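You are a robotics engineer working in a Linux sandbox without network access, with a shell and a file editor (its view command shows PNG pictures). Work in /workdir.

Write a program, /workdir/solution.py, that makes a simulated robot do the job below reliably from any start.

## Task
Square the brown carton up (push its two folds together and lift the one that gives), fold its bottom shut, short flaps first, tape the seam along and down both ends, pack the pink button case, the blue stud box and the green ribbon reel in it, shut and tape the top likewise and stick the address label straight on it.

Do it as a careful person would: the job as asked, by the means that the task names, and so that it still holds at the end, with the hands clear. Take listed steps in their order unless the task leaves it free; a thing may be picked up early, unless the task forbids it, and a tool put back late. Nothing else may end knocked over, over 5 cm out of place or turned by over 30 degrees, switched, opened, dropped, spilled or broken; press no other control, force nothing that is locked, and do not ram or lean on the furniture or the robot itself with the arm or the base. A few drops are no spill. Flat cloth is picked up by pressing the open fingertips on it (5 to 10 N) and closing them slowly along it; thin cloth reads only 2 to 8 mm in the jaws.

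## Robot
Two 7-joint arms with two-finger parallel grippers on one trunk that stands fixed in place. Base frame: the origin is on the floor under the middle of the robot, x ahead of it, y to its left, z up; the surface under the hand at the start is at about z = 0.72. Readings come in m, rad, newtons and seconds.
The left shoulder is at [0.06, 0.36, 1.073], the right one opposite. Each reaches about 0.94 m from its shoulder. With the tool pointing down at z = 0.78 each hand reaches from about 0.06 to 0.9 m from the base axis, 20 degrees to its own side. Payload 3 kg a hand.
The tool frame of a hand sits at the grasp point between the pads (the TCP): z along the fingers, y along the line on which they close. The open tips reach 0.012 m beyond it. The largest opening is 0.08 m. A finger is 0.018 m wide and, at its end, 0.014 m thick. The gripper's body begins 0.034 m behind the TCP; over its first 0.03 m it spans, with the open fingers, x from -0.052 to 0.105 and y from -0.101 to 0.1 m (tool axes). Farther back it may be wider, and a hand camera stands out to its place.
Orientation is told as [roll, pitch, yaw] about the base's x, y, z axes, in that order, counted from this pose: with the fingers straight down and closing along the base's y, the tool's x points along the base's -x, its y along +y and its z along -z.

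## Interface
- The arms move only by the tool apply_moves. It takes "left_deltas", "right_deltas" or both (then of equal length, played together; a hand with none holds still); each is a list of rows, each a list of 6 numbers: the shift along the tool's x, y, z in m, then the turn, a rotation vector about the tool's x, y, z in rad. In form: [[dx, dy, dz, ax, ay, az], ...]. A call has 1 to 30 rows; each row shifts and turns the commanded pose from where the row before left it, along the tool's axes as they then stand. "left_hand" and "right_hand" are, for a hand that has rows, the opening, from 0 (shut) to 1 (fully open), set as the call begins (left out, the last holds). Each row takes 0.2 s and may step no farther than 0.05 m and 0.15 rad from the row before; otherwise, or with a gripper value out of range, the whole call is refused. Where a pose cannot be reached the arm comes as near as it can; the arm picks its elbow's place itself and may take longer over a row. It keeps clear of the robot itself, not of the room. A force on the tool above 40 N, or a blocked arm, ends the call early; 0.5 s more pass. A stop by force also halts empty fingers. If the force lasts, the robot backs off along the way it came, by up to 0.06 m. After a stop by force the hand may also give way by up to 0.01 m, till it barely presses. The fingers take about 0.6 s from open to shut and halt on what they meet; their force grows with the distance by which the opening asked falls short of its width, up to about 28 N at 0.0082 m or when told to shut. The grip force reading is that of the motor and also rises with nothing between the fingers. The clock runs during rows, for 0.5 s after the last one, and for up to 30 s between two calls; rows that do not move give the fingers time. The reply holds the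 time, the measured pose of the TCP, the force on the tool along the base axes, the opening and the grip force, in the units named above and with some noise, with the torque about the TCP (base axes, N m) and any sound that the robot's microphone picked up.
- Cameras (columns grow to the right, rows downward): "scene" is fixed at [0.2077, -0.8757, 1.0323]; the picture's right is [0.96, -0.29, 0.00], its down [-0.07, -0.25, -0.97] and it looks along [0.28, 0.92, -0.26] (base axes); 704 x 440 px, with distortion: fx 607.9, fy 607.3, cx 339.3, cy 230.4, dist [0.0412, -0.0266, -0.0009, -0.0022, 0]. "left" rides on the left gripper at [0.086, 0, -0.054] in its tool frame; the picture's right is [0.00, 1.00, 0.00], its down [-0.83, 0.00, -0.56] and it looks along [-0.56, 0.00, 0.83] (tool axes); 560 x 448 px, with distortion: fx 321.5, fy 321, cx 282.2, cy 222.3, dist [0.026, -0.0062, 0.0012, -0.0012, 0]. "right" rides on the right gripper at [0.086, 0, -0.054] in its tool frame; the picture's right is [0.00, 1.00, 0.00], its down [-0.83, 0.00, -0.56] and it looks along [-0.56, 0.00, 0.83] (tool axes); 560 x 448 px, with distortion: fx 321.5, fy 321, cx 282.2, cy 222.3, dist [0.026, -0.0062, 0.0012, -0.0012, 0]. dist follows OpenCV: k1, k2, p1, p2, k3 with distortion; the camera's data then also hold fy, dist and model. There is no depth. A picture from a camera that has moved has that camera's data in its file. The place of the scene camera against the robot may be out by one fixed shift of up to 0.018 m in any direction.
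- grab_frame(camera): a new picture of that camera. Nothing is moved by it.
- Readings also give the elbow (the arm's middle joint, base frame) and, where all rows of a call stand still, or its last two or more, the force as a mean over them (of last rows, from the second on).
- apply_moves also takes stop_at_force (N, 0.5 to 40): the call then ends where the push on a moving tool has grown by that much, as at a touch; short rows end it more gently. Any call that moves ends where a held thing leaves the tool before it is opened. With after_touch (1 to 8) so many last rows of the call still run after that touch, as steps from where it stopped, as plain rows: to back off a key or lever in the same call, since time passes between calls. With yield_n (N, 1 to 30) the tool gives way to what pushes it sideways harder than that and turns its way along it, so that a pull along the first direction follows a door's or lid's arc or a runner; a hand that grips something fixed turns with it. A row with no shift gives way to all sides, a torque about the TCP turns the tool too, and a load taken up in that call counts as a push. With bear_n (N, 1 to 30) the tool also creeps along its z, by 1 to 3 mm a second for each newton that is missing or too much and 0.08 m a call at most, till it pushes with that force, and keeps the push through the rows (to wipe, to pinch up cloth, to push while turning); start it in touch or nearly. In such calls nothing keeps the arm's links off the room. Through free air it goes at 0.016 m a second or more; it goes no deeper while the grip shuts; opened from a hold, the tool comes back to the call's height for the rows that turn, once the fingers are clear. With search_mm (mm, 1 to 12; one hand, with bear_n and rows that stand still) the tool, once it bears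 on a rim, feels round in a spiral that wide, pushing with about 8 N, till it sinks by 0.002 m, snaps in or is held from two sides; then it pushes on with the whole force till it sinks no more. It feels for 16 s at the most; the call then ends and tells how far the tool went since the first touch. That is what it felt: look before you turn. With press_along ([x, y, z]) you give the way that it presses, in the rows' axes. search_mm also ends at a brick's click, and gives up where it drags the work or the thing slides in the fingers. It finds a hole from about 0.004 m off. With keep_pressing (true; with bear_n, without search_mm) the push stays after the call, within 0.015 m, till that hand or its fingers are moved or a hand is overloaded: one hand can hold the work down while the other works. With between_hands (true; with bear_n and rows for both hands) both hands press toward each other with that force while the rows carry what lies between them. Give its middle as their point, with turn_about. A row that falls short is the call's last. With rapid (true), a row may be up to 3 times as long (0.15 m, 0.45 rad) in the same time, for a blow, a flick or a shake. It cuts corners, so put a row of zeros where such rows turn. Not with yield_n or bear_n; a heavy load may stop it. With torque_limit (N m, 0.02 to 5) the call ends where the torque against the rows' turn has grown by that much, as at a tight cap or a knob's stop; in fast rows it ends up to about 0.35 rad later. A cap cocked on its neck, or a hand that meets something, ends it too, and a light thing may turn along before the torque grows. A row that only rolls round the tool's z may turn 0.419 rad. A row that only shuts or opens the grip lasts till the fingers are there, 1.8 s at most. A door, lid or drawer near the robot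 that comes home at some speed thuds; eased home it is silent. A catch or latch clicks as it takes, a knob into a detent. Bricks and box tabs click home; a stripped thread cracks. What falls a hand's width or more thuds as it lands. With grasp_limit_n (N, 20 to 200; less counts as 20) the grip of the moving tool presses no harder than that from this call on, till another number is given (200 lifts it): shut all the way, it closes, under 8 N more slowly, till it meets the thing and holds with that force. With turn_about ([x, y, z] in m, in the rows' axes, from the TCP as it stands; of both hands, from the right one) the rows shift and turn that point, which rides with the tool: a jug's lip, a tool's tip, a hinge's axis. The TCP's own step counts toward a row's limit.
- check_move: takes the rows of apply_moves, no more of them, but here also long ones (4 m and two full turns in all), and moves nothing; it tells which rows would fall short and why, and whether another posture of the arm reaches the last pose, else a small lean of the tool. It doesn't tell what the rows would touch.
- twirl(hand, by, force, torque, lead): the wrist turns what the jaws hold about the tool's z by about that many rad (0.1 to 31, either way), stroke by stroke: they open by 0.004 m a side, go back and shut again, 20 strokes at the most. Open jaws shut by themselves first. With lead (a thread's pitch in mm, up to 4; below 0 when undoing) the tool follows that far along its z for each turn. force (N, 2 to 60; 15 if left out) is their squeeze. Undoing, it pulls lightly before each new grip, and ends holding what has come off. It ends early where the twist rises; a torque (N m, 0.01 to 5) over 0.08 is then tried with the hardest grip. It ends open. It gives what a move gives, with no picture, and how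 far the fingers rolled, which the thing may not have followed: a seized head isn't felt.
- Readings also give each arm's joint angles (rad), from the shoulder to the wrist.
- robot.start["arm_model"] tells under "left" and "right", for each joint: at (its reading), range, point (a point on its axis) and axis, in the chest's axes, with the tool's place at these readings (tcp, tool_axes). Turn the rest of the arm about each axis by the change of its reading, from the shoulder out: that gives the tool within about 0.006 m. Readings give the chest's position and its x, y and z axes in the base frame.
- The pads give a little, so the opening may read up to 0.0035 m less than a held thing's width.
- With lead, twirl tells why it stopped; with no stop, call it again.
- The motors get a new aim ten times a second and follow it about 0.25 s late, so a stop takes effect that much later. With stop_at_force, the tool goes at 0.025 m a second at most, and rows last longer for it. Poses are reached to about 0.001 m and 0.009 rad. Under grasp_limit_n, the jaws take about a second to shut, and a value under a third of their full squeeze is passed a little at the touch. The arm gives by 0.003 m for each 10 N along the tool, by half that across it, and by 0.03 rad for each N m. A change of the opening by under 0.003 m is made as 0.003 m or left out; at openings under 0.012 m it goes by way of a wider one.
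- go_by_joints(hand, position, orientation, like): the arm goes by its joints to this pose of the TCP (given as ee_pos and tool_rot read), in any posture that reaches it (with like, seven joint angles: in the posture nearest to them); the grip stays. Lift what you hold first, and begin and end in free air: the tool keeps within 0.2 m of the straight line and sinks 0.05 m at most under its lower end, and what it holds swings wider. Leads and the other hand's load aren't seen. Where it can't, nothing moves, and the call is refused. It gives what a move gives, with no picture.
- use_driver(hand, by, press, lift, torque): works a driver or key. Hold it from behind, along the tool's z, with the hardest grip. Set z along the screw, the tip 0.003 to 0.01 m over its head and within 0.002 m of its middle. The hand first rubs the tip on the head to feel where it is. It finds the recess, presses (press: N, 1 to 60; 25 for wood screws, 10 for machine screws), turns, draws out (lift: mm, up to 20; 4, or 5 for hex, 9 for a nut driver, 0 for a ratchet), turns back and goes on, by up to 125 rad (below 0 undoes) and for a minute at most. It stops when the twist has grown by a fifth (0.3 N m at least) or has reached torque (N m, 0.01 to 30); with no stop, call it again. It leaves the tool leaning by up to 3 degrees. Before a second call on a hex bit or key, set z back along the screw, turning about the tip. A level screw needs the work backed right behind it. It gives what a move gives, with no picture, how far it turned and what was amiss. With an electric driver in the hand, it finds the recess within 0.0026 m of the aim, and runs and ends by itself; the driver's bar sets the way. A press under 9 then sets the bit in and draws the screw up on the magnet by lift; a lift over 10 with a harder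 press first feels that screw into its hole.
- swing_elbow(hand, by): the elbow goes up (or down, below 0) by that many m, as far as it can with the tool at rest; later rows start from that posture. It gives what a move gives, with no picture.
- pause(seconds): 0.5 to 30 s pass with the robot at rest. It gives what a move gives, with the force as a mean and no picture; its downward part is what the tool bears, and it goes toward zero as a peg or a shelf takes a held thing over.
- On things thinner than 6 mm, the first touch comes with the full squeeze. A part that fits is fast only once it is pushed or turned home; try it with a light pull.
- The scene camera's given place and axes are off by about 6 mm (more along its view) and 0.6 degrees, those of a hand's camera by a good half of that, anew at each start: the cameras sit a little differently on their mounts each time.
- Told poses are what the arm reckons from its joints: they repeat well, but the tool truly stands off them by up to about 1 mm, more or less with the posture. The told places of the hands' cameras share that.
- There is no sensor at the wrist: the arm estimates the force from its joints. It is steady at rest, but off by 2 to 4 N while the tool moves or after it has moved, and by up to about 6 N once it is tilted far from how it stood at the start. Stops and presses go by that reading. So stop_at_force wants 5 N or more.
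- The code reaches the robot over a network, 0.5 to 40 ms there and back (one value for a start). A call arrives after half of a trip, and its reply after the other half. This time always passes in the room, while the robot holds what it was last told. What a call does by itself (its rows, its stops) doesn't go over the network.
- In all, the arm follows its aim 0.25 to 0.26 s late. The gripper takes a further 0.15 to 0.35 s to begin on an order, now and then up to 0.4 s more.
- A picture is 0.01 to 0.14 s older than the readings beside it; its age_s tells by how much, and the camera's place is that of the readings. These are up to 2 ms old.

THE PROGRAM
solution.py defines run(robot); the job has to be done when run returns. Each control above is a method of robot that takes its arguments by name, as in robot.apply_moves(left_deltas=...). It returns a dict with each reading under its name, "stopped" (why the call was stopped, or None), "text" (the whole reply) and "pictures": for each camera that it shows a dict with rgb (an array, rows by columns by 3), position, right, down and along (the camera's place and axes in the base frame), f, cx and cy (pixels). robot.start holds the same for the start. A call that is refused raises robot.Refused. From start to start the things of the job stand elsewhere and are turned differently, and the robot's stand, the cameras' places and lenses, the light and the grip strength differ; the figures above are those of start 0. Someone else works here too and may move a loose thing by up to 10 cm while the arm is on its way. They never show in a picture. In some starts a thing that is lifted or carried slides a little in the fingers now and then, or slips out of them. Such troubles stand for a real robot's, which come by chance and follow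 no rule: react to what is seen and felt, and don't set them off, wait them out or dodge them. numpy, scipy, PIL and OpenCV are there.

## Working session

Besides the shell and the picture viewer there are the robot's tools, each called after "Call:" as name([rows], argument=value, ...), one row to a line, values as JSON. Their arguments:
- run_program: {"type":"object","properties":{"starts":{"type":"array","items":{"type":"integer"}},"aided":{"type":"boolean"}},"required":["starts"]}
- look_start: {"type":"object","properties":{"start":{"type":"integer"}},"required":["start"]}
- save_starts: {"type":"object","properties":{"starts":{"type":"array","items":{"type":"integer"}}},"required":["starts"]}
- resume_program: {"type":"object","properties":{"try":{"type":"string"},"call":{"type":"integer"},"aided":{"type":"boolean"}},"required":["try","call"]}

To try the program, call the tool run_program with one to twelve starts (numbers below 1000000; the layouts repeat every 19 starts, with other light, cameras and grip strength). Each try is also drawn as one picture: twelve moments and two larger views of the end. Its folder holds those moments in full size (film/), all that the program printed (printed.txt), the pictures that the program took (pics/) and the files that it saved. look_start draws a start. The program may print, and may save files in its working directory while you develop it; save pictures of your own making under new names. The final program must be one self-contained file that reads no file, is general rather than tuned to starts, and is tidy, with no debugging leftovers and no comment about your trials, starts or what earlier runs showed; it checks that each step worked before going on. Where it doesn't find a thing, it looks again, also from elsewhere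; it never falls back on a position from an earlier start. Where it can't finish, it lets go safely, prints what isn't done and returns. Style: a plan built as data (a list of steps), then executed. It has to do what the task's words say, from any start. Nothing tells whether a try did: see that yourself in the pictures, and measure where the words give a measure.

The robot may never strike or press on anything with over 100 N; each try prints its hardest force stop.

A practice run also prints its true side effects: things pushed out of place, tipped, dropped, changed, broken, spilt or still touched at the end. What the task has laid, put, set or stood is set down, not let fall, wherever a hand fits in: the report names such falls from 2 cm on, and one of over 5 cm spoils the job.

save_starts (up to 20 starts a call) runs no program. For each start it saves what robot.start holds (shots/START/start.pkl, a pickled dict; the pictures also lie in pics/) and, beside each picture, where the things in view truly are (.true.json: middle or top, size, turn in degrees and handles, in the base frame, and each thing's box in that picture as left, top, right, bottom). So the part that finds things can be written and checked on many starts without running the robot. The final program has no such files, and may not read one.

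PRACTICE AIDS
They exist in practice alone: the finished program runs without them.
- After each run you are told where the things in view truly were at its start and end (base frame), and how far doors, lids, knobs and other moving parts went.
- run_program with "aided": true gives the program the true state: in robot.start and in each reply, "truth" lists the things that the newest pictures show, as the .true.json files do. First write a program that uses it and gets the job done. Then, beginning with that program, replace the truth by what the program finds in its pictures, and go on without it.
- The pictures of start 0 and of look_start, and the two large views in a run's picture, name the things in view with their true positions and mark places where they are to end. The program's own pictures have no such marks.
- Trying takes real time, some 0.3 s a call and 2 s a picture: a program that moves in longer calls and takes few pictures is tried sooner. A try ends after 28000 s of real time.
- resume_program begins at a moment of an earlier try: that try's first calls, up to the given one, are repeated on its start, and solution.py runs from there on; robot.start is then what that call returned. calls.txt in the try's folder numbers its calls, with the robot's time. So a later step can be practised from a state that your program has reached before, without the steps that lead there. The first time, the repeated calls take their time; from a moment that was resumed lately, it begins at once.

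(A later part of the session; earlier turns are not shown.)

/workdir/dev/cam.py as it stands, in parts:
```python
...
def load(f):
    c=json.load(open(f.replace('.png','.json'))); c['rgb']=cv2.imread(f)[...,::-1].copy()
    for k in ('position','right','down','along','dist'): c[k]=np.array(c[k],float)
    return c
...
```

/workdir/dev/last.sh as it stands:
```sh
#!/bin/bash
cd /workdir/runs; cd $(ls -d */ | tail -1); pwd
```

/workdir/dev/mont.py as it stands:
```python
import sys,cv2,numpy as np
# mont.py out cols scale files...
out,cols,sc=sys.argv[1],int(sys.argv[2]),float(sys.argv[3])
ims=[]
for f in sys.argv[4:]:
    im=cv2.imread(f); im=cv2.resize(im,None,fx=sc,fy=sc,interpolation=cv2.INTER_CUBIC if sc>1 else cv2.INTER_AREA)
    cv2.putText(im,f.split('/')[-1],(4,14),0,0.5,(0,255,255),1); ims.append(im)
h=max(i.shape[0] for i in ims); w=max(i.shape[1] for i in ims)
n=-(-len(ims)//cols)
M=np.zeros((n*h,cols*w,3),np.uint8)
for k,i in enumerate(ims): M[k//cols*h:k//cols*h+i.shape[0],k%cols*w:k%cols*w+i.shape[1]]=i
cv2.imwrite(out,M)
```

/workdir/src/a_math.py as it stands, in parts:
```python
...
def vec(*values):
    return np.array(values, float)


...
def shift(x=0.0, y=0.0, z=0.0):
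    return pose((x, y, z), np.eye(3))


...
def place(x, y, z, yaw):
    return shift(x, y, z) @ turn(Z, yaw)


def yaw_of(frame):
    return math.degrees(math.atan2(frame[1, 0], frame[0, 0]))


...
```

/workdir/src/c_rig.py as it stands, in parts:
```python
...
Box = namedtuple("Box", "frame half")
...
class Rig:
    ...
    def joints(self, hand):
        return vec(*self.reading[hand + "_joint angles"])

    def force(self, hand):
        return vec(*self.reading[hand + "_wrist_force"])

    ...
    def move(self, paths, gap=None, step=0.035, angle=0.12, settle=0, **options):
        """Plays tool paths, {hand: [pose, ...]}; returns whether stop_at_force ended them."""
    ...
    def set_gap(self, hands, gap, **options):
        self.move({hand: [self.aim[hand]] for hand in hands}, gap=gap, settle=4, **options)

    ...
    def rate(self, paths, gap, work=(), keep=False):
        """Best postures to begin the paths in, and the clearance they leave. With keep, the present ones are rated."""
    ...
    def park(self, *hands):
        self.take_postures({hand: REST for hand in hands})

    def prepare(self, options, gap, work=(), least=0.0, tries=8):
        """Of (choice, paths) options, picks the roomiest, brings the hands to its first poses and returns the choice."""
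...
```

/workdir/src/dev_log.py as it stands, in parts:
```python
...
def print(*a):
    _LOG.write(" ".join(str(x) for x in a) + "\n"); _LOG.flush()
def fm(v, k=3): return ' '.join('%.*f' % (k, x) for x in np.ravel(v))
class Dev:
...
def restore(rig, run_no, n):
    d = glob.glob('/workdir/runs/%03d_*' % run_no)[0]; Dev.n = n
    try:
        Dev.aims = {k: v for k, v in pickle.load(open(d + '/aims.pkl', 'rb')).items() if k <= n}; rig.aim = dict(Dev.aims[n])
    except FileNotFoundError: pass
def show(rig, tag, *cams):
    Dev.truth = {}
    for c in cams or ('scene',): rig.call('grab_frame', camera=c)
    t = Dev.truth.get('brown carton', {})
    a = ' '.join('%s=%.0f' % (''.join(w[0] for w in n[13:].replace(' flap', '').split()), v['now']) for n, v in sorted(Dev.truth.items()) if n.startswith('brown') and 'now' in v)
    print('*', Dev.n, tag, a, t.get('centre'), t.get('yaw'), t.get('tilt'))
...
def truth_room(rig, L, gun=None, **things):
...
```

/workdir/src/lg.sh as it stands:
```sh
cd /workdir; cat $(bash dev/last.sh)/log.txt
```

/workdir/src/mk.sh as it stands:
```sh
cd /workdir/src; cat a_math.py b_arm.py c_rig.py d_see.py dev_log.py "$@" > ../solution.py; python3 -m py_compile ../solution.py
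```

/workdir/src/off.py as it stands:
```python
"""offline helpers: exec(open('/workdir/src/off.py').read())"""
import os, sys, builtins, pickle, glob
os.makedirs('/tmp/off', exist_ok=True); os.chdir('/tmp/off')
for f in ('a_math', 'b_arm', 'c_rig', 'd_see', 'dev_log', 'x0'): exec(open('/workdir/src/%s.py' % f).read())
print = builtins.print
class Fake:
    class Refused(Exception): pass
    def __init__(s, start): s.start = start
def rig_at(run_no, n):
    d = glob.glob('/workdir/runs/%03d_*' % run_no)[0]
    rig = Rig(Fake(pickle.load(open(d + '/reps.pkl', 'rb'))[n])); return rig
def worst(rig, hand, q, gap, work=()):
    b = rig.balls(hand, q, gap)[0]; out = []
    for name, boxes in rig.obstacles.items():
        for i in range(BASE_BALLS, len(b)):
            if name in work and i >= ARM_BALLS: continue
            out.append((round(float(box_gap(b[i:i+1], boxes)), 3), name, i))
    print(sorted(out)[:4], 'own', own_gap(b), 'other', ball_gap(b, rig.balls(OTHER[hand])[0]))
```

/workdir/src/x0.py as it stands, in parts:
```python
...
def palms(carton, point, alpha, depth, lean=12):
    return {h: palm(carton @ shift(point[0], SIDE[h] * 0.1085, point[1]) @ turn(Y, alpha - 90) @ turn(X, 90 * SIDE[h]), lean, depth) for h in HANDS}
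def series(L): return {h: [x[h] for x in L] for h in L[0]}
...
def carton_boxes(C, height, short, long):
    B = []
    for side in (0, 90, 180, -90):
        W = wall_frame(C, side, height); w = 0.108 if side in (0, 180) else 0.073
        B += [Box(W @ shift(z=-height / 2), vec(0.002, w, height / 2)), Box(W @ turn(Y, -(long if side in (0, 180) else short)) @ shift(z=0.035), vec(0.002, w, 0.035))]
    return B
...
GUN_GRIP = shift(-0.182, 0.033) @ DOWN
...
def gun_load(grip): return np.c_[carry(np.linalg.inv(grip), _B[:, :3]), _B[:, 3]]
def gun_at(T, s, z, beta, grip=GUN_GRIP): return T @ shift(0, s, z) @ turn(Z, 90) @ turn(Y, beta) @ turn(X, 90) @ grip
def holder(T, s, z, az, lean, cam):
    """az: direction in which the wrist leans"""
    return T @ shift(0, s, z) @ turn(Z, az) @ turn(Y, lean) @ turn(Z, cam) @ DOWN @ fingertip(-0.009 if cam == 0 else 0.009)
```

```bash
cd /workdir/src; cat > x11.py <<'EOF'
@guarded
def run(rig):
    restore(rig, 63, 423); Dev.loud = True
    G = truth_room(rig, (0.743, -0.11), (0.468, -0.401, 3), feeder=(0.578, 0.195, -110))
    C = place(0.436, -0.1115, 0.72, 1.3)
    rig.obstacles['carton'] = carton_boxes(C, 0.099, 90, 48); grip = GUN_GRIP
    at = lambda k: place(0.436 - 0.03 * k, -0.1115, 0.72, 1.3 - 44 * k)
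    tg = lambda k, d, z=0: palms(shift(z=z) @ at(k), (0, 0.065), 0, d, 62)
    L = [tg(0, -0.03, 0.1), tg(0, -0.02)] + [tg(k, 0.003) for k in np.linspace(0, 1, 6)] + [tg(1, -0.02), tg(1, -0.03, 0.1)]
    rig.prepare([(0, series(L))], 0.07, ('carton',))
    rig.move(series(L[:2]), gap=0.07, step=0.02); rig.move(series(L[2:3]), step=0.005, settle=1); rig.move(series(L[3:-2]), step=0.01, angle=0.07); rig.move(series(L[-2:]), step=0.02); show(rig, 'turned', 'left', 'scene')
    t = Dev.truth['brown carton']; C = place(*t['centre'][:2], 0.72, t['yaw'] + 90) @ shift(-0.0717, 0); T = C @ shift(z=0.1008); print(C[:3, 3], yaw_of(C))
    rig.obstacles['carton'] = carton_boxes(C, 0.099, 90, 48)
    rig.park('left')
    path = [shift(z=0.2) @ G @ shift(0.1) @ grip, shift(z=0.05) @ G @ grip, G @ grip]
    rig.prepare([(0, {'right': path})], 0.05, ('gun',)); show(rig, 'gun', 'right')
    rig.move({'right': [path[1], shift(z=0.02) @ path[2]]}, gap=0.05); rig.move({'right': path[2:]}, step=0.008, settle=1); rig.set_gap(['right'], 0.0); show(rig, 'gripped', 'right')
    rig.move({'right': [shift(z=0.2) @ path[2]]}, step=0.02); del rig.obstacles['gun']; rig.load['right'] = gun_load(grip); show(rig, 'lifted', 'right', 'scene'); print(Dev.truth.get('red tape gun'))
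    R = [gun_at(T, *p, grip) for p in ((.16, 0.04, 97), (.14, -.05, 97), (.1175, -.05, 97), (.1175, 0, 97), (.115, .0064, 95), (.1085, .009, 92), (.09, .008, 92))]
    H = lambda z: holder(T, -0.045, z, 225, 30, 180)
    rig.prepare([(0, {'right': R[:1] + R, 'left': [H(0.12), H(0.07)] + [H(0)] * (len(R) - 1) + [H(0.08)]})], 0.08, ('carton',))
    show(rig, 'ready', 'left', 'right', 'scene')
    rig.move({'left': [H(0.07), H(0.01)]}, gap=0.08, step=0.015); rig.move({'left': [H(-0.005)]}, step=0.005, settle=1); show(rig, 'held', 'left', 'scene')
    rig.move({'right': R[1:2]}, step=0.02); rig.move({'right': R[2:3]}, step=0.004, settle=2); show(rig, 'wall', 'right', 'scene')
    rig.move({'right': R[3:4]}, step=0.004, settle=1); show(rig, 'up', 'right')
    rig.move({'right': R[4:]}, step=0.004, settle=1); show(rig, 'top', 'left', 'right', 'scene')
EOF
bash mk.sh x0.py x11.py
```

```text
(no output)
```

Call:
resume_program(try="063_start8", call=423, aided=true)

```text
start 8: the program ran to its end; ended at 851 s after 30 calls; force stops 0; side effects: tape gun is still touched; picture: runs/072_start8/film.png
truly, at the start (base frame, m): brown carton middle [0.363, -0.041, 0.722], turned -88.0 degrees; pink button case middle [0.306, 0.15, 0.735], turned 86.0 degrees; brown carton inside top [0.321, -0.042, 0.793], turned -88.0 degrees; blue stud box middle [0.434, 0.137, 0.736], turned -11.0 degrees; green ribbon reel middle [0.577, -0.101, 0.734], turned -7.0 degrees; address label middle [0.553, 0.198, 0.795], turned -106.0 degrees; label feeder middle [0.578, 0.191, 0.757], turned -106.0 degrees; brown carton back top flap middle [0.452, -0.177, 0.731], turned to 0.0 degrees (shut 90.0, open 0.0); leaflet middle [0.743, -0.11, 0.853], turned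 -90.0 degrees; brown carton back wall middle [0.368, -0.181, 0.731], turned to 178.0 degrees (shut 90.0, open 0.0); brown carton front top flap middle [0.447, -0.038, 0.722], turned to 0.0 degrees (shut 90.0, open 0.0); brown carton left top flap middle [0.441, -0.003, 0.728], turned to 0.0 degrees (shut 90.0, open 0.0); red tape gun middle [0.467, -0.401, 0.749], turned 3.0 degrees; brown carton left wall middle [0.362, -0.006, 0.728], turned to 2.0 degrees (shut 90.0, open 0.0); brown carton back bottom flap middle [0.285, -0.184, 0.731], turned to 0.0 degrees (shut 90.0, open 0.0); brown carton front bottom flap middle [0.279, -0.044, 0.722], turned to 0.0 degrees (shut 90.0, open 0.0)
truly, at the end (base frame, m): brown carton middle [0.499, -0.192, 0.77], turned -131.0 degrees; green ribbon reel middle [0.466, -0.164, 0.738], turned 172.0 degrees; address label middle [0.553, 0.206, 0.795], turned -110.0 degrees; red tape gun middle [0.468, -0.401, 0.949], turned 3.0 degrees; blue thread cone middle [0.502, -0.56, 0.774], turned -90.0 degrees; rubber pad middle [0.412, -0.522, 0.724], turned -90.0 degrees; red thread cone middle [0.582, -0.518, 0.774], turned -90.0 degrees; brown carton right top flap middle [0.397, -0.199, 0.816], turned to 87.2 degrees (shut 90.0, open 0.0); brown carton right wall middle [0.373, -0.225, 0.77], turned to 89.2 degrees (shut 90.0, open 0.0); brown carton front top flap middle [0.479, -0.175, 0.842], turned to 47.8 degrees (shut 90.0, open 0.0); rubber pad middle [0.337, -0.57, 0.724], turned -90.0 degrees; rubber pad middle [0.417, -0.61, 0.724], turned -90.0 degrees; yellow thread cone middle [0.582, -0.603, 0.774], turned -90.0 degrees; brown carton right bottom flap middle [0.397, -0.199, 0.725], turned to 89.7 degrees (shut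 90.0, open 0.0); brown carton back top flap middle [0.409, -0.116, 0.842], turned to 47.4 degrees (shut 90.0, open 0.0); brown carton front bottom flap middle [0.472, -0.169, 0.722], turned to 90.0 degrees (shut 90.0, open 0.0)
truly, parts that move: brown carton back top flap turns from 90 (shut) to 0 (open) degrees: 0 at the start, 0 to 47.7 on the way, 47.4 at the end; brown carton back wall turns from 90 (shut) to 0 (open) degrees: 178 at the start, 90.8 to 178 on the way, 90.8 at the end; brown carton front top flap turns from 90 (shut) to 0 (open) degrees: 0 at the start, 0 to 48 on the way, 47.8 at the end; brown carton left top flap turns from 90 (shut) to 0 (open) degrees: 0 at the start, 0 to 87.2 on the way, 87.2 at the end; brown carton left wall turns from 90 (shut) to 0 (open) degrees: 2 at the start, 2 to 89.2 on the way, 89.2 at the end; brown carton back bottom flap turns from 90 (shut) to 0 (open) degrees: 0 at the start, 0 to 90 on the way, 90 at the end; brown carton front bottom flap turns from 90 (shut) to 0 (open) degrees: 0 at the start, 0 to 90 on the way, 90 at the end; brown carton right top flap turns from 90 (shut) to 0 (open) degrees: 87.2 at the start, 87.2 to 87.2 on the way, 87.2 at the end
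```

```bash
bash /workdir/src/lg.sh
```

```text
  rate 0.038 {'l': '-1.10 -0.41 1.77 2.48 1.41 0.75 1.16', 'r': '-2.40 0.14 2.52 2.74 0.76 0.61 1.03'}
  travel 430 left 3 off 0.01 t=817
  travel 433 right 2 off 0.13 t=823
  [434] l p=0.432 0.031 0.800 e=-0.8 0.1 -0.2 F=2.2 -2.5 1.0 g=0.0698
  [434] r p=0.439 -0.254 0.800 e=-0.3 -0.4 -0.4 F=0.5 -0.9 1.7 g=0.0698
  [435] l p=0.433 0.011 0.800 e=0.2 3.1 -0.2 F=2.1 4.5 -1.0 g=0.0698
  [435] r p=0.439 -0.233 0.800 e=-0.2 -2.5 -0.3 F=2.4 -6.4 0.3 g=0.0698
  [436] l p=0.488 -0.021 0.800 e=1.1 2.5 -0.3 F=4.4 1.5 -4.0 g=0.0698
  [436] r p=0.324 -0.201 0.800 e=-1.4 -1.8 -0.6 F=-1.0 -6.7 2.2 g=0.0698
  [437] l p=0.510 0.000 0.900 e=0.6 -0.1 0.1 F=1.4 -2.4 -1.2 g=0.0698
  [437] r p=0.302 -0.223 0.901 e=-0.5 0.2 0.4 F=-0.3 -1.9 1.1 g=0.0698 q=-2.08 0.37 2.54 2.87 2.87 -0.13 -0.12
* 439 turned bb=90 bt=47 bw=91 ft=48 lb=90 lt=87 lw=89 rb=90 rt=87 rw=89 [0.499, -0.192, 0.77] -131.0 90
[ 0.4449 -0.145   0.72  ] -40.99999999999999
  travel 442 left 1 off 0.01 t=838
  rate 0.036 {'r': '-1.67 -0.83 1.50 2.39 0.98 1.10 -0.85'}
  travel 445 right 2 off 0.06 t=843
* 446 gun bt=47 bw=91 fb=90 ft=48 lt=87 rb=90 [0.499, -0.192, 0.77] -131.0 90
  [447] r p=0.428 -0.420 0.769 e=-0.6 0.2 -0.2 F=-0.4 -1.7 0.9 g=0.0495
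  [448] r p=0.428 -0.420 0.749 e=-0.5 0.2 0.1 F=0.5 -0.9 2.5 g=0.0495
  [449] r p=0.428 -0.420 0.749 e=-0.5 0.2 0.1 F=-0.3 -0.8 1.8 g=0.0218
* 450 gripped bt=47 bw=91 fb=90 ft=48 lt=87 rb=90 [0.499, -0.192, 0.77] -131.0 90
  [451] r p=0.428 -0.420 0.949 e=-0.3 0.2 0.4 F=-0.5 0.1 -4.9 g=0.0218
* 453 lifted bt=47 fb=90 ft=48 rb=90 rt=87 rw=89 [0.499, -0.192, 0.77] -131.0 90
{'name': 'red tape gun', 'centre': [0.468, -0.401, 0.949], 'size': [0.307, 0.125, 0.058], 'yaw': 3.0, 'tilt': 1, 'foot_top_z': [0.917, 0.98], 'handles': [[0.376, -0.423, 0.95]]}
  rate -0.008 {'r': '-0.30 1.10 0.97 1.33 0.61 1.67 1.30', 'l': '-1.04 -0.72 2.02 2.00 0.26 0.59 1.03'}
TROUBLE 453 there is no room for the hands
```

```bash
cd /workdir/runs/072_start8; ls film pics; tail -32 calls.txt | cut -c1-150 | head -20; python3 ../../dev/mont.py /tmp/m.png 2 1 pics/*438*.png pics/*439*.png 2>/dev/null || ls pics
```

```text
film:
00_804s.png
01_804s.png
02_804s.png
03_804s.png
04_804s.png
05_833s.png
06_833s.png
07_851s.png
08_851s.png
09_851s.png
10_851s.png
11_851s.png

pics:
499_scene.json
499_scene.png
514_left.json
514_left.png
515_scene.json
515_scene.png
522_right.json
522_right.png
526_right.json
526_right.png
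528_right.json
528_right.png
529_scene.json
529_scene.png
422 803.7 s grab_frame
423 803.8 s grab_frame
424 805.7 s go_by_joints
425 807.5 s go_by_joints
426 809.5 s go_by_joints
427 811.5 s go_by_joints
428 813.3 s go_by_joints
429 815.1 s go_by_joints
430 816.9 s go_by_joints
431 819.2 s go_by_joints
432 820.8 s go_by_joints
433 822.6 s go_by_joints
434 825.1 s apply_moves
435 826.9 s apply_moves
436 830.4 s apply_moves
437 832.5 s apply_moves
438 832.5 s grab_frame
439 832.5 s grab_frame
440 834.3 s go_by_joints
441 836.1 s go_by_joints
499_scene.json
499_scene.png
514_left.json
514_left.png
515_scene.json
515_scene.png
522_right.json
522_right.png
526_right.json
526_right.png
528_right.json
528_right.png
529_scene.json
529_scene.png
```

View /workdir/runs/072_start8/film.png

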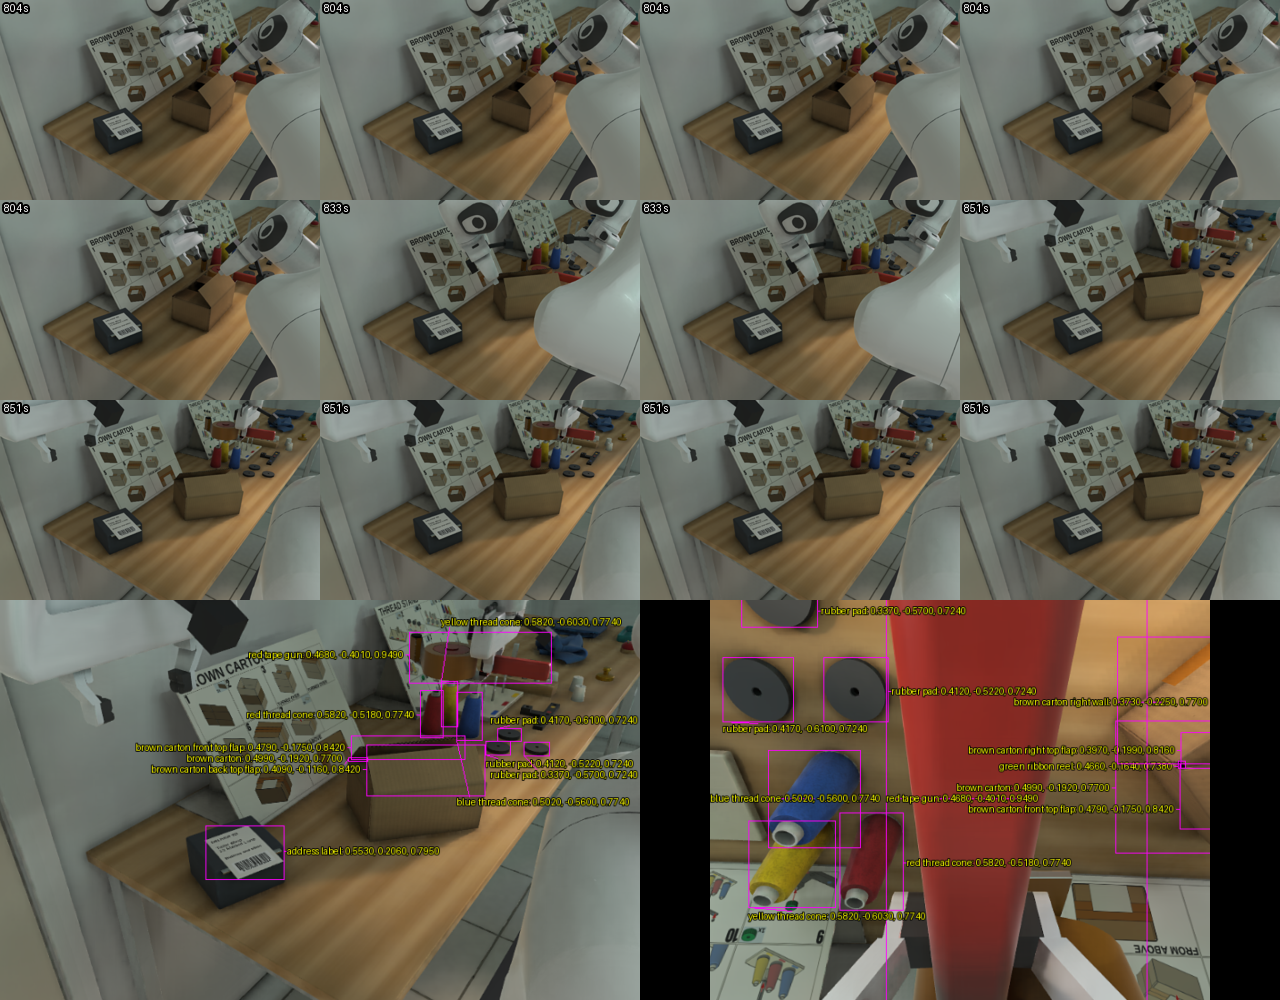

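```bash
cd /workdir/src; cat > x13.py <<'EOF'
@guarded
def run(rig):
    restore(rig, 72, 433); Dev.loud = True
    at = lambda k: place(0.436 - 0.03 * k, -0.1115, 0.72, 1.3 - 44 * k)
    tg = lambda k, d, z=0: palms(shift(z=z) @ at(k), (0, 0.065), 0, d, 62)
    L = [tg(0, -0.03, 0.1), tg(0, -0.02)] + [tg(k, 0.003) for k in np.linspace(0, 1, 6)] + [tg(1, -0.02), tg(1, -0.03, 0.1)]
    def sh(tag):
        show(rig, tag, 'left', 'right'); t = Dev.truth['brown carton']; print('    C', (place(*t['centre'][:2], 0.72, t['yaw'] + 90) @ shift(-0.0717, 0))[:2, 3])
    sh('before')
    rig.move(series(L[:2]), gap=0.07, step=0.02); sh('down'); rig.move(series(L[2:3]), step=0.005, settle=1); sh('squeezed')
    for k in (3, 5, 7): rig.move(series(L[k - 1:k + 1]), step=0.01, angle=0.07); sh(k)
    rig.move(series(L[-2:-1]), step=0.02); sh('open');  rig.move(series(L[-1:]), step=0.02); sh('up')
EOF
bash mk.sh x0.py x13.py
```

```text
(no output)
```

Call:
resume_program(try="072_start8", call=433, aided=true)

```text
start 8: the program ran to its end; ended at 835 s after 23 calls; force stops 0; side effects: none; picture: runs/073_start8/film.png
truly, at the start (base frame, m): brown carton middle [0.363, -0.041, 0.722], turned -88.0 degrees; pink button case middle [0.306, 0.15, 0.735], turned 86.0 degrees; brown carton inside top [0.321, -0.042, 0.793], turned -88.0 degrees; blue stud box middle [0.434, 0.137, 0.736], turned -11.0 degrees; green ribbon reel middle [0.577, -0.101, 0.734], turned -7.0 degrees; address label middle [0.553, 0.198, 0.795], turned -106.0 degrees; label feeder middle [0.578, 0.191, 0.757], turned -106.0 degrees; brown carton back top flap middle [0.452, -0.177, 0.731], turned to 0.0 degrees (shut 90.0, open 0.0); leaflet middle [0.743, -0.11,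 0.853], turned -90.0 degrees; brown carton back wall middle [0.368, -0.181, 0.731], turned to 178.0 degrees (shut 90.0, open 0.0); brown carton front top flap middle [0.447, -0.038, 0.722], turned to 0.0 degrees (shut 90.0, open 0.0); brown carton left top flap middle [0.441, -0.003, 0.728], turned to 0.0 degrees (shut 90.0, open 0.0); red tape gun middle [0.467, -0.401, 0.749], turned 3.0 degrees; brown carton left wall middle [0.362, -0.006, 0.728], turned to 2.0 degrees (shut 90.0, open 0.0); brown carton back bottom flap middle [0.285, -0.184, 0.731], turned to 0.0 degrees (shut 90.0, open 0.0); brown carton front bottom flap middle [0.279, -0.044, 0.722], turned to 0.0 degrees (shut 90.0, open 0.0)
truly, at the end (base frame, m): brown carton middle [0.472, -0.172, 0.77], turned -133.0 degrees; pink button case middle [0.464, -0.079, 0.742], turned 135.0 degrees; brown carton inside top [0.42, -0.122, 0.728], turned -133.0 degrees; blue stud box middle [0.372, -0.151, 0.743], turned 136.0 degrees; green ribbon reel middle [0.441, -0.142, 0.738], turned 170.0 degrees; address label middle [0.553, 0.206, 0.795], turned -110.0 degrees; brown carton left top flap middle [0.468, -0.071, 0.816], turned to 87.2 degrees (shut 90.0, open 0.0); brown carton right top flap middle [0.37, -0.175, 0.816], turned to 87.2 degrees (shut 90.0, open 0.0); brown carton left wall middle [0.492, -0.045, 0.77], turned to 89.2 degrees (shut 90.0, open 0.0); brown carton right wall middle [0.346, -0.201, 0.77], turned to 89.2 degrees (shut 90.0, open 0.0); brown carton back top flap middle [0.385, -0.092, 0.842], turned to 47.4 degrees (shut 90.0, open 0.0); brown carton front top flap middle [0.453, -0.153, 0.842], turned to 47.8 degrees (shut 90.0, open 0.0); brown carton left bottom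 flap middle [0.468, -0.072, 0.725], turned to 89.7 degrees (shut 90.0, open 0.0); brown carton right bottom flap middle [0.37, -0.175, 0.725], turned to 89.7 degrees (shut 90.0, open 0.0); brown carton back wall middle [0.366, -0.075, 0.77], turned to 90.8 degrees (shut 90.0, open 0.0); brown carton back bottom flap middle [0.392, -0.099, 0.722], turned to 90.0 degrees (shut 90.0, open 0.0)
truly, parts that move: brown carton back top flap turns from 90 (shut) to 0 (open) degrees: 0 at the start, 0 to 47.7 on the way, 47.4 at the end; brown carton back wall turns from 90 (shut) to 0 (open) degrees: 178 at the start, 90.8 to 178 on the way, 90.8 at the end; brown carton front top flap turns from 90 (shut) to 0 (open) degrees: 0 at the start, 0 to 48 on the way, 47.8 at the end; brown carton left top flap turns from 90 (shut) to 0 (open) degrees: 0 at the start, 0 to 87.2 on the way, 87.2 at the end; brown carton left wall turns from 90 (shut) to 0 (open) degrees: 2 at the start, 2 to 89.2 on the way, 89.2 at the end; brown carton back bottom flap turns from 90 (shut) to 0 (open) degrees: 0 at the start, 0 to 90 on the way, 90 at the end; brown carton front bottom flap turns from 90 (shut) to 0 (open) degrees: 0 at the start, 0 to 90 on the way, 90 at the end; brown carton right top flap turns from 90 (shut) to 0 (open) degrees: 87.2 at the start, 87.2 to 87.2 on the way, 87.2 at the end
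```

```bash
bash /workdir/src/lg.sh | cut -c1-140
```

```text
* 435 before bb=90 bt=48 bw=91 ft=48 lb=90 lt=87 lw=89 rt=87 rw=89 [0.508, -0.109, 0.77] -89.0 90
    C [ 0.4363 -0.1103]
  [436] l p=0.433 0.031 0.800 e=0.0 0.4 -0.5 F=2.4 -2.5 1.5 g=0.0698
  [436] r p=0.439 -0.253 0.800 e=0.1 0.2 -0.4 F=0.7 -1.1 1.5 g=0.0698
* 438 down bb=90 bt=48 bw=91 fb=90 ft=48 lb=90 lt=87 lw=89 rt=87 rw=89 [0.508, -0.109, 0.77] -89.0 90
    C [ 0.4363 -0.1103]
  [439] l p=0.433 0.011 0.800 e=0.1 3.0 -0.4 F=1.8 4.0 -0.2 g=0.0698
  [439] r p=0.439 -0.233 0.800 e=-0.0 -2.5 -0.1 F=2.3 -6.5 1.1 g=0.0698
* 441 squeezed bb=90 bt=48 bw=91 fb=90 ft=48 lt=87 lw=89 rt=87 rw=89 [0.507, -0.109, 0.77] -90.0 90
    C [ 0.4353 -0.109 ]
  [442] l p=0.446 0.009 0.800 e=0.9 2.9 -0.2 F=-0.1 4.0 -2.6 g=0.0698
  [442] r p=0.415 -0.232 0.800 e=0.1 -2.4 -0.2 F=-0.9 -7.3 -0.4 g=0.0698
* 444 3 bb=90 bt=48 bw=91 fb=90 ft=48 lt=87 lw=89 rt=87 rw=89 [0.497, -0.12, 0.77] -98.0 90
    C [ 0.426 -0.11 ]
  [445] l p=0.470 -0.001 0.800 e=1.6 3.1 0.0 F=4.5 4.8 -0.8 g=0.0698
  [445] r p=0.366 -0.221 0.800 e=-1.2 -1.8 -0.3 F=-1.8 -7.6 1.5 g=0.0698
* 447 5 bb=90 bt=48 bw=91 fb=90 ft=48 lt=87 lw=89 rt=87 rw=89 [0.476, -0.138, 0.77] -116.0 90
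    C [ 0.4116 -0.1066]
  [448] l p=0.489 -0.021 0.800 e=2.1 2.7 0.1 F=5.5 2.6 -0.2 g=0.0698
  [448] r p=0.323 -0.200 0.800 e=-2.3 -1.1 -0.4 F=-2.3 -5.9 1.8 g=0.0698
* 450 7 bb=90 bt=47 bw=91 fb=90 ft=48 lt=87 lw=89 rt=87 rw=89 [0.472, -0.172, 0.77] -133.0 90
    C [ 0.4196 -0.1231]
  [451] l p=0.502 -0.007 0.800 e=-0.1 0.3 0.0 F=0.1 -2.1 -1.9 g=0.0698
  [451] r p=0.308 -0.216 0.800 e=-1.1 0.3 -0.2 F=0.4 -0.6 2.5 g=0.0698
* 453 open bt=47 bw=91 fb=90 ft=48 lt=87 lw=89 rt=87 rw=89 [0.472, -0.172, 0.77] -133.0 90
    C [ 0.4196 -0.1231]
  [454] l p=0.509 -0.001 0.900 e=-0.2 -0.8 0.1 F=1.6 -3.9 -2.6 g=0.0698
  [454] r p=0.303 -0.223 0.900 e=0.0 0.4 -0.1 F=0.5 -3.1 0.4 g=0.0698 q=-2.06 0.38 2.53 2.87 2.85 -0.13 -0.10
* 456 up bb=90 bt=47 bw=91 fb=90 ft=48 lb=90 lt=87 lw=89 rb=90 rt=87 rw=89 [0.472, -0.172, 0.77] -133.0 90
    C [ 0.4196 -0.1231]
```

```bash
cd /workdir/src; cat > x11.py <<'EOF'
@guarded
def run(rig):
    restore(rig, 73, 456); Dev.loud = True
    G = truth_room(rig, (0.743, -0.11), (0.468, -0.401, 3), feeder=(0.578, 0.195, -110))
    C = place(0.4196, -0.1231, 0.72, -43); T = C @ shift(z=0.1008); grip = GUN_GRIP
    rig.obstacles['carton'] = carton_boxes(C, 0.099, 90, 48)
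    rig.park('left')
    path = [shift(z=0.2) @ G @ shift(0.1) @ grip, shift(z=0.05) @ G @ grip, G @ grip]
    rig.prepare([(0, {'right': path})], 0.05, ('gun',)); show(rig, 'gun', 'right')
    rig.move({'right': [path[1], shift(z=0.02) @ path[2]]}, gap=0.05); rig.move({'right': path[2:]}, step=0.008, settle=1); rig.set_gap(['right'], 0.0); show(rig, 'gripped', 'right')
    rig.move({'right': [shift(z=0.2) @ path[2]]}, step=0.02); del rig.obstacles['gun']; rig.load['right'] = gun_load(grip); show(rig, 'lifted', 'right')
    R = [gun_at(T, *p, grip) for p in ((.16, 0.04, 97), (.14, -.05, 97), (.1175, -.05, 97), (.1175, 0, 97), (.115, .0064, 95), (.1085, .009, 92), (.09, .008, 92))]
    H = lambda z: holder(T, -0.045, z, 225, 30, 180)
    rig.prepare([(0, {'right': R[:1] + R, 'left': [H(0.12), H(0.07)] + [H(0)] * (len(R) - 1) + [H(0.08)]})], 0.08, ('carton',), least=-0.003)
    show(rig, 'ready', 'left', 'right', 'scene')
    rig.move({'left': [H(0.07), H(0.01)]}, gap=0.08, step=0.015); rig.move({'left': [H(-0.005)]}, step=0.005, settle=1); show(rig, 'held', 'left', 'scene')
    rig.move({'right': R[1:2]}, step=0.02); rig.move({'right': R[2:3]}, step=0.004, settle=2); show(rig, 'wall', 'right', 'scene')
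    rig.move({'right': R[3:4]}, step=0.004, settle=1); show(rig, 'up', 'right')
    rig.move({'right': R[4:]}, step=0.004, settle=1); show(rig, 'top', 'left', 'right', 'scene')
EOF
bash mk.sh x0.py x11.py
```

```text
(no output)
```

Call:
resume_program(try="073_start8", call=456, aided=true)

```text
start 8: the program ran to its end; ended at 881 s after 38 calls; force stops 0; side effects: carton back top is still touched; carton front top is still touched; tape gun is still touched; picture: runs/074_start8/film.png
truly, at the start (base frame, m): brown carton middle [0.363, -0.041, 0.722], turned -88.0 degrees; pink button case middle [0.306, 0.15, 0.735], turned 86.0 degrees; brown carton inside top [0.321, -0.042, 0.793], turned -88.0 degrees; blue stud box middle [0.434, 0.137, 0.736], turned -11.0 degrees; green ribbon reel middle [0.577, -0.101, 0.734], turned -7.0 degrees; address label middle [0.553, 0.198, 0.795], turned -106.0 degrees; label feeder middle [0.578, 0.191, 0.757], turned -106.0 degrees; brown carton back top flap middle [0.452, -0.177, 0.731], turned to 0.0 degrees (shut 90.0, open 0.0); leaflet middle [0.743, -0.11, 0.853], turned -90.0 degrees; brown carton back wall middle [0.368, -0.181, 0.731], turned to 178.0 degrees (shut 90.0, open 0.0); brown carton front top flap middle [0.447, -0.038, 0.722], turned to 0.0 degrees (shut 90.0, open 0.0); brown carton left top flap middle [0.441, -0.003, 0.728], turned to 0.0 degrees (shut 90.0, open 0.0); red tape gun middle [0.467, -0.401, 0.749], turned 3.0 degrees; brown carton left wall middle [0.362, -0.006, 0.728], turned to 2.0 degrees (shut 90.0, open 0.0); brown carton back bottom flap middle [0.285, -0.184, 0.731], turned to 0.0 degrees (shut 90.0, open 0.0); brown carton front bottom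 flap middle [0.279, -0.044, 0.722], turned to 0.0 degrees (shut 90.0, open 0.0)
truly, at the end (base frame, m): brown carton middle [0.472, -0.172, 0.77], turned -133.0 degrees; address label middle [0.553, 0.206, 0.795], turned -110.0 degrees; brown carton right top flap middle [0.37, -0.175, 0.814], turned to 90.0 degrees (shut 90.0, open 0.0); brown carton front top flap middle [0.446, -0.147, 0.818], turned to 90.3 degrees (shut 90.0, open 0.0); brown carton back top flap middle [0.392, -0.099, 0.818], turned to 90.3 degrees (shut 90.0, open 0.0); red tape gun middle [0.517, -0.016, 0.971], turned -138.0 degrees; brown carton right wall middle [0.346, -0.201, 0.77], turned to 89.2 degrees (shut 90.0, open 0.0); brown carton back wall middle [0.366, -0.075, 0.77], turned to 90.8 degrees (shut 90.0, open 0.0); brown carton left top flap middle [0.468, -0.072, 0.814], turned to 90.0 degrees (shut 90.0, open 0.0); brown carton back bottom flap middle [0.392, -0.099, 0.722], turned to 90.0 degrees (shut 90.0, open 0.0); brown carton left wall middle [0.492, -0.045, 0.77], turned to 89.2 degrees (shut 90.0, open 0.0); leaflet middle [0.75, -0.11, 0.853], turned -90.0 degrees; label feeder middle [0.577, 0.197, 0.757], turned -110.0 degrees; rubber pad middle [0.412, -0.522, 0.724], turned -90.0 degrees; red thread cone middle [0.582, -0.518, 0.774], turned -90.0 degrees; blue thread cone middle [0.502, -0.56, 0.774], turned -90.0 degrees
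truly, parts that move: brown carton back top flap turns from 90 (shut) to 0 (open) degrees: 0 at the start, 0 to 90.3 on the way, 90.3 at the end; brown carton back wall turns from 90 (shut) to 0 (open) degrees: 178 at the start, 90.8 to 178 on the way, 90.8 at the end; brown carton front top flap turns from 90 (shut) to 0 (open) degrees: 0 at the start, 0 to 90.3 on the way, 90.3 at the end; brown carton left top flap turns from 90 (shut) to 0 (open) degrees: 0 at the start, 0 to 90 on the way, 90 at the end; brown carton left wall turns from 90 (shut) to 0 (open) degrees: 2 at the start, 2 to 89.2 on the way, 89.2 at the end; brown carton back bottom flap turns from 90 (shut) to 0 (open) degrees: 0 at the start, 0 to 90 on the way, 90 at the end; brown carton front bottom flap turns from 90 (shut) to 0 (open) degrees: 0 at the start, 0 to 90 on the way, 90 at the end; brown carton right top flap turns from 90 (shut) to 0 (open) degrees: 87.2 at the start, 87.2 to 90 on the way, 90 at the end
```

```bash
bash /workdir/src/lg.sh | cut -c1-160
```

```text
  travel 459 left 1 off 0.01 t=840
  rate 0.036 {'r': '-1.67 -0.83 1.50 2.39 0.98 1.10 -0.85'}
  travel 463 right 2 off 0.06 t=846
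* 464 gun bt=47 fb=90 ft=48 lt=87 [0.472, -0.172, 0.77] -133.0 90
  [465] r p=0.427 -0.421 0.769 e=-1.0 -0.2 -0.1 F=-1.4 0.2 1.2 g=0.0495
  [466] r p=0.428 -0.420 0.749 e=-0.7 0.3 -0.1 F=0.8 0.3 1.2 g=0.0495
  [467] r p=0.428 -0.420 0.749 e=-0.7 0.4 -0.1 F=1.0 0.1 1.1 g=0.0218
* 468 gripped bb=90 bt=47 fb=90 ft=48 [0.472, -0.172, 0.77] -133.0 90
  [469] r p=0.427 -0.420 0.949 e=-1.1 0.1 0.4 F=-0.3 -0.4 -5.8 g=0.0218
* 470 lifted bt=47 fb=90 ft=48 rw=89 [0.472, -0.172, 0.77] -133.0 90
  rate 0.013 {'r': '-0.32 1.04 0.97 1.46 0.67 1.58 1.25', 'l': '-0.96 -0.60 1.99 2.15 0.10 0.52 1.12'}
  travel 473 right 1 off 0.03 t=860
  REFUSED 474 the robot refused go_by_joints: it found no way there; nothing moved left -0.53 -1.48 1.32 2.07 0.25 1.09 1.01
  [475] l p=0.340 -0.098 1.172 e=0.8 0.1 -0.6 F=5.4 -6.4 1.3 g=0.0698
  travel 476 left 2 off 0.04 t=868
* 479 ready bb=90 bt=47 bw=91 fb=90 ft=48 lb=90 lt=87 lw=89 rt=87 rw=89 [0.472, -0.172, 0.77] -133.0 90
  [480] l p=0.391 -0.157 0.848 e=0.2 -0.9 2.4 F=2.0 -3.6 5.5 g=0.08
  [481] l p=0.391 -0.157 0.835 e=0.2 -1.2 4.7 F=3.3 -4.0 12.5 g=0.0796
* 483 held bb=90 bt=90 bw=91 ft=90 lt=90 lw=89 rt=90 rw=89 [0.472, -0.172, 0.77] -133.0 90
  TEXT 484 ['the right wrist leant on something, up to 10 N'] None
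  [484] r p=0.553 0.019 0.947 e=0.2 -0.1 -0.4 F=3.7 8.0 -2.6 g=0.0218
  [485] r p=0.537 0.004 0.948 e=0.2 0.5 0.1 F=4.9 9.7 -3.3 g=0.0218
* 487 wall bb=90 bt=90 bw=91 ft=90 lt=90 lw=89 rt=90 rw=89 [0.472, -0.172, 0.77] -133.0 90
  [488] r p=0.537 0.003 0.997 e=-0.1 -0.1 -0.5 F=5.1 8.3 -2.7 g=0.0218
* 489 up bb=90 bt=90 bw=91 ft=90 lt=90 lw=89 rt=90 rw=89 [0.472, -0.172, 0.77] -133.0 90
  TEXT 490 ['heard: rip'] rip
  [490] r p=0.507 -0.028 1.013 e=-0.8 0.3 3.2 F=5.1 7.2 8.8 g=0.0218
* 493 top bb=90 bt=90 bw=91 ft=90 lt=90 lw=89 rt=90 rw=89 [0.472, -0.172, 0.77] -133.0 90
```

```bash
cd /workdir/runs/074_start8; ls pics/*.png | tr '\n' ' '; python3 ../../dev/mont.py /tmp/m.png 3 0.8 $(ls pics/*.png | tail -9); cat > /tmp/t.py <<'EOF'
exec(open('/workdir/src/off.py').read())
for n in (479, 484, 485, 490):
    rig = rig_at(74, n); truth_room(rig, (0.743, -0.11), feeder=(0.578, 0.195, -110)); print(fm(rig.joints('right'), 2))
    worst(rig, 'right', rig.joints('right'), 0.022)
EOF
python3 /tmp/t.py
```

```text
pics/535_right.png pics/543_right.png pics/547_right.png pics/549_right.png pics/558_left.png pics/559_right.png pics/560_scene.png pics/563_left.png pics/564_scene.png pics/567_right.png pics/568_scene.png pics/570_right.png pics/572_left.png pics/573_right.png pics/574_scene.png -0.30 1.02 0.94 1.45 0.69 1.59 1.23
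[(0.054, 'leaflet', 30), (0.083, 'leaflet', 31), (0.1, 'leaflet', 29), (0.125, 'leaflet', 32)] own 0.14182613693548235 other 0.10887454605417014
-0.29 1.10 0.85 1.50 0.64 1.56 1.10
[(0.012, 'leaflet', 30), (0.04, 'leaflet', 31), (0.059, 'leaflet', 29), (0.083, 'leaflet', 32)] own 0.1430153150466208 other 0.12135480771571151
-0.34 1.06 0.86 1.60 0.65 1.55 1.06
[(0.025, 'leaflet', 30), (0.053, 'leaflet', 31), (0.072, 'leaflet', 29), (0.096, 'leaflet', 32)] own 0.1434672208060614 other 0.10458916229236395
-0.51 0.87 0.96 1.80 0.70 1.56 1.00
[(0.088, 'leaflet', 30), (0.116, 'leaflet', 31), (0.136, 'leaflet', 29), (0.159, 'leaflet', 32)] own 0.14406570902746918 other 0.07122181746832854
```

View /tmp/m.png

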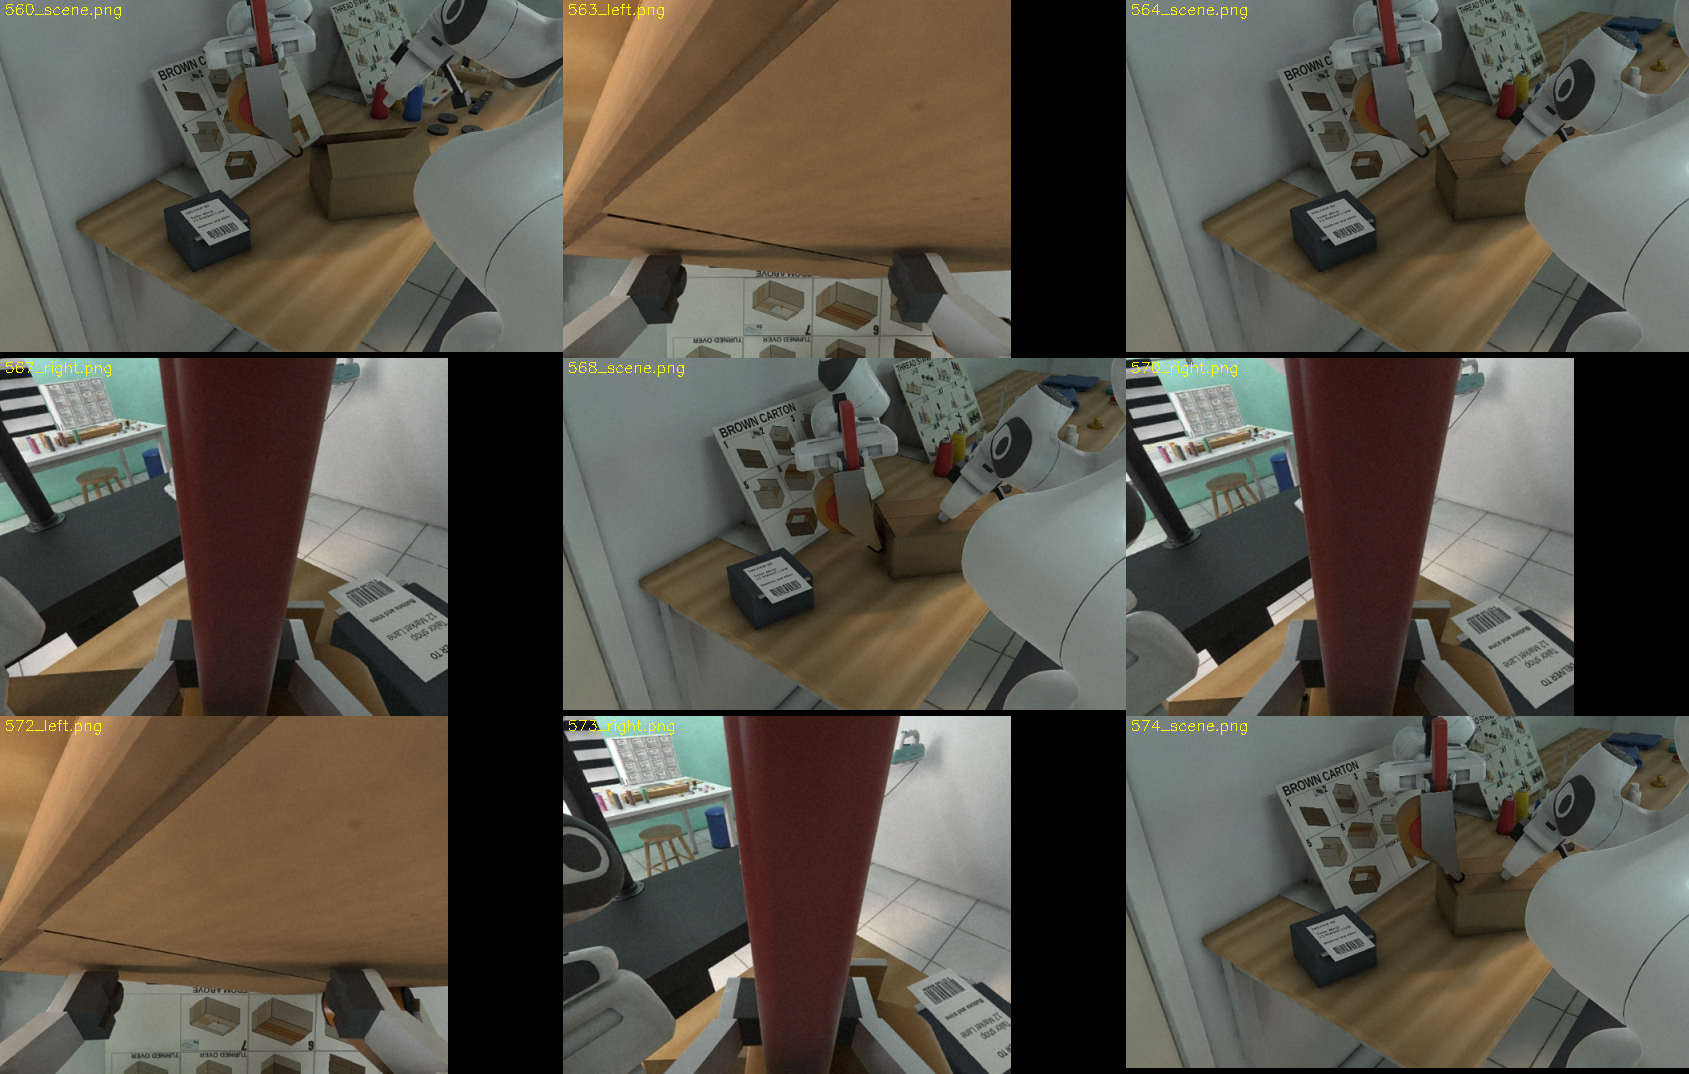

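```bash
cd /workdir/src; cat > x14.py <<'EOF'
@guarded
def run(rig):
    restore(rig, 74, 487); Dev.loud = True
    G = truth_room(rig, (0.743, -0.11), None, feeder=(0.578, 0.195, -110))
    C = place(0.4196, -0.1231, 0.72, -43); T = C @ shift(z=0.1008); grip = GUN_GRIP
    rig.obstacles['carton'] = [Box(C @ shift(z=0.05), vec(0.074, 0.1085, 0.05))]; rig.load['right'] = gun_load(grip)
    def go(*ps, **k):
        rig.move({'right': [gun_at(T, *p, grip) for p in ps]}, **{**dict(step=0.004, settle=1), **k}); print('       ', ps[-1], fm(T[:3, :3].T @ rig.force('right'), 1), fm(T[:3, :3].T @ rig.reading['right_wrist_torque'], 2), 'L', fm(T[:3, :3].T @ rig.force('left'), 1))
    for s in (0.1145, 0.1115): go((s, -.05, 97))
    go((0.1115, -0.025, 97)); go((0.1115, -0.004, 97)); show(rig, 'up', 'scene')
    go((.1115, .004, 95), (.107, .008, 92)); go((.09, .008, 92)); show(rig, 'top', 'scene')
    H = lambda z: holder(T, -0.045, z, 225, 30, 180)
    rig.move({'left': [H(0.03), shift(-0.03, 0.04) @ H(0.1)]}, step=0.015); show(rig, 'left off', 'left', 'scene')
    rig.park('left')
    go((0.04, .008, 70)); go((-0.01, .008, 45)); show(rig, 'middle', 'scene')
    H2 = lambda z: holder(T, 0.085, z, 90, 35, 0)
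    opts = [((az, lean, cam), {'left': [holder(T, 0.085, z, az, lean, cam) for z in (0.1, 0)]}) for az, lean in ((135, 25), (110, 25), (90, 25), (90, 35), (180, 25)) for cam in (0, 180)]
    for o in opts: print(o[0], rig.rate(o[1], 0.08, ('carton',))[0])
    go((-0.1, .008, 40)); show(rig, 'end', 'scene')
EOF
bash mk.sh x0.py x14.py
```

```text
(no output)
```

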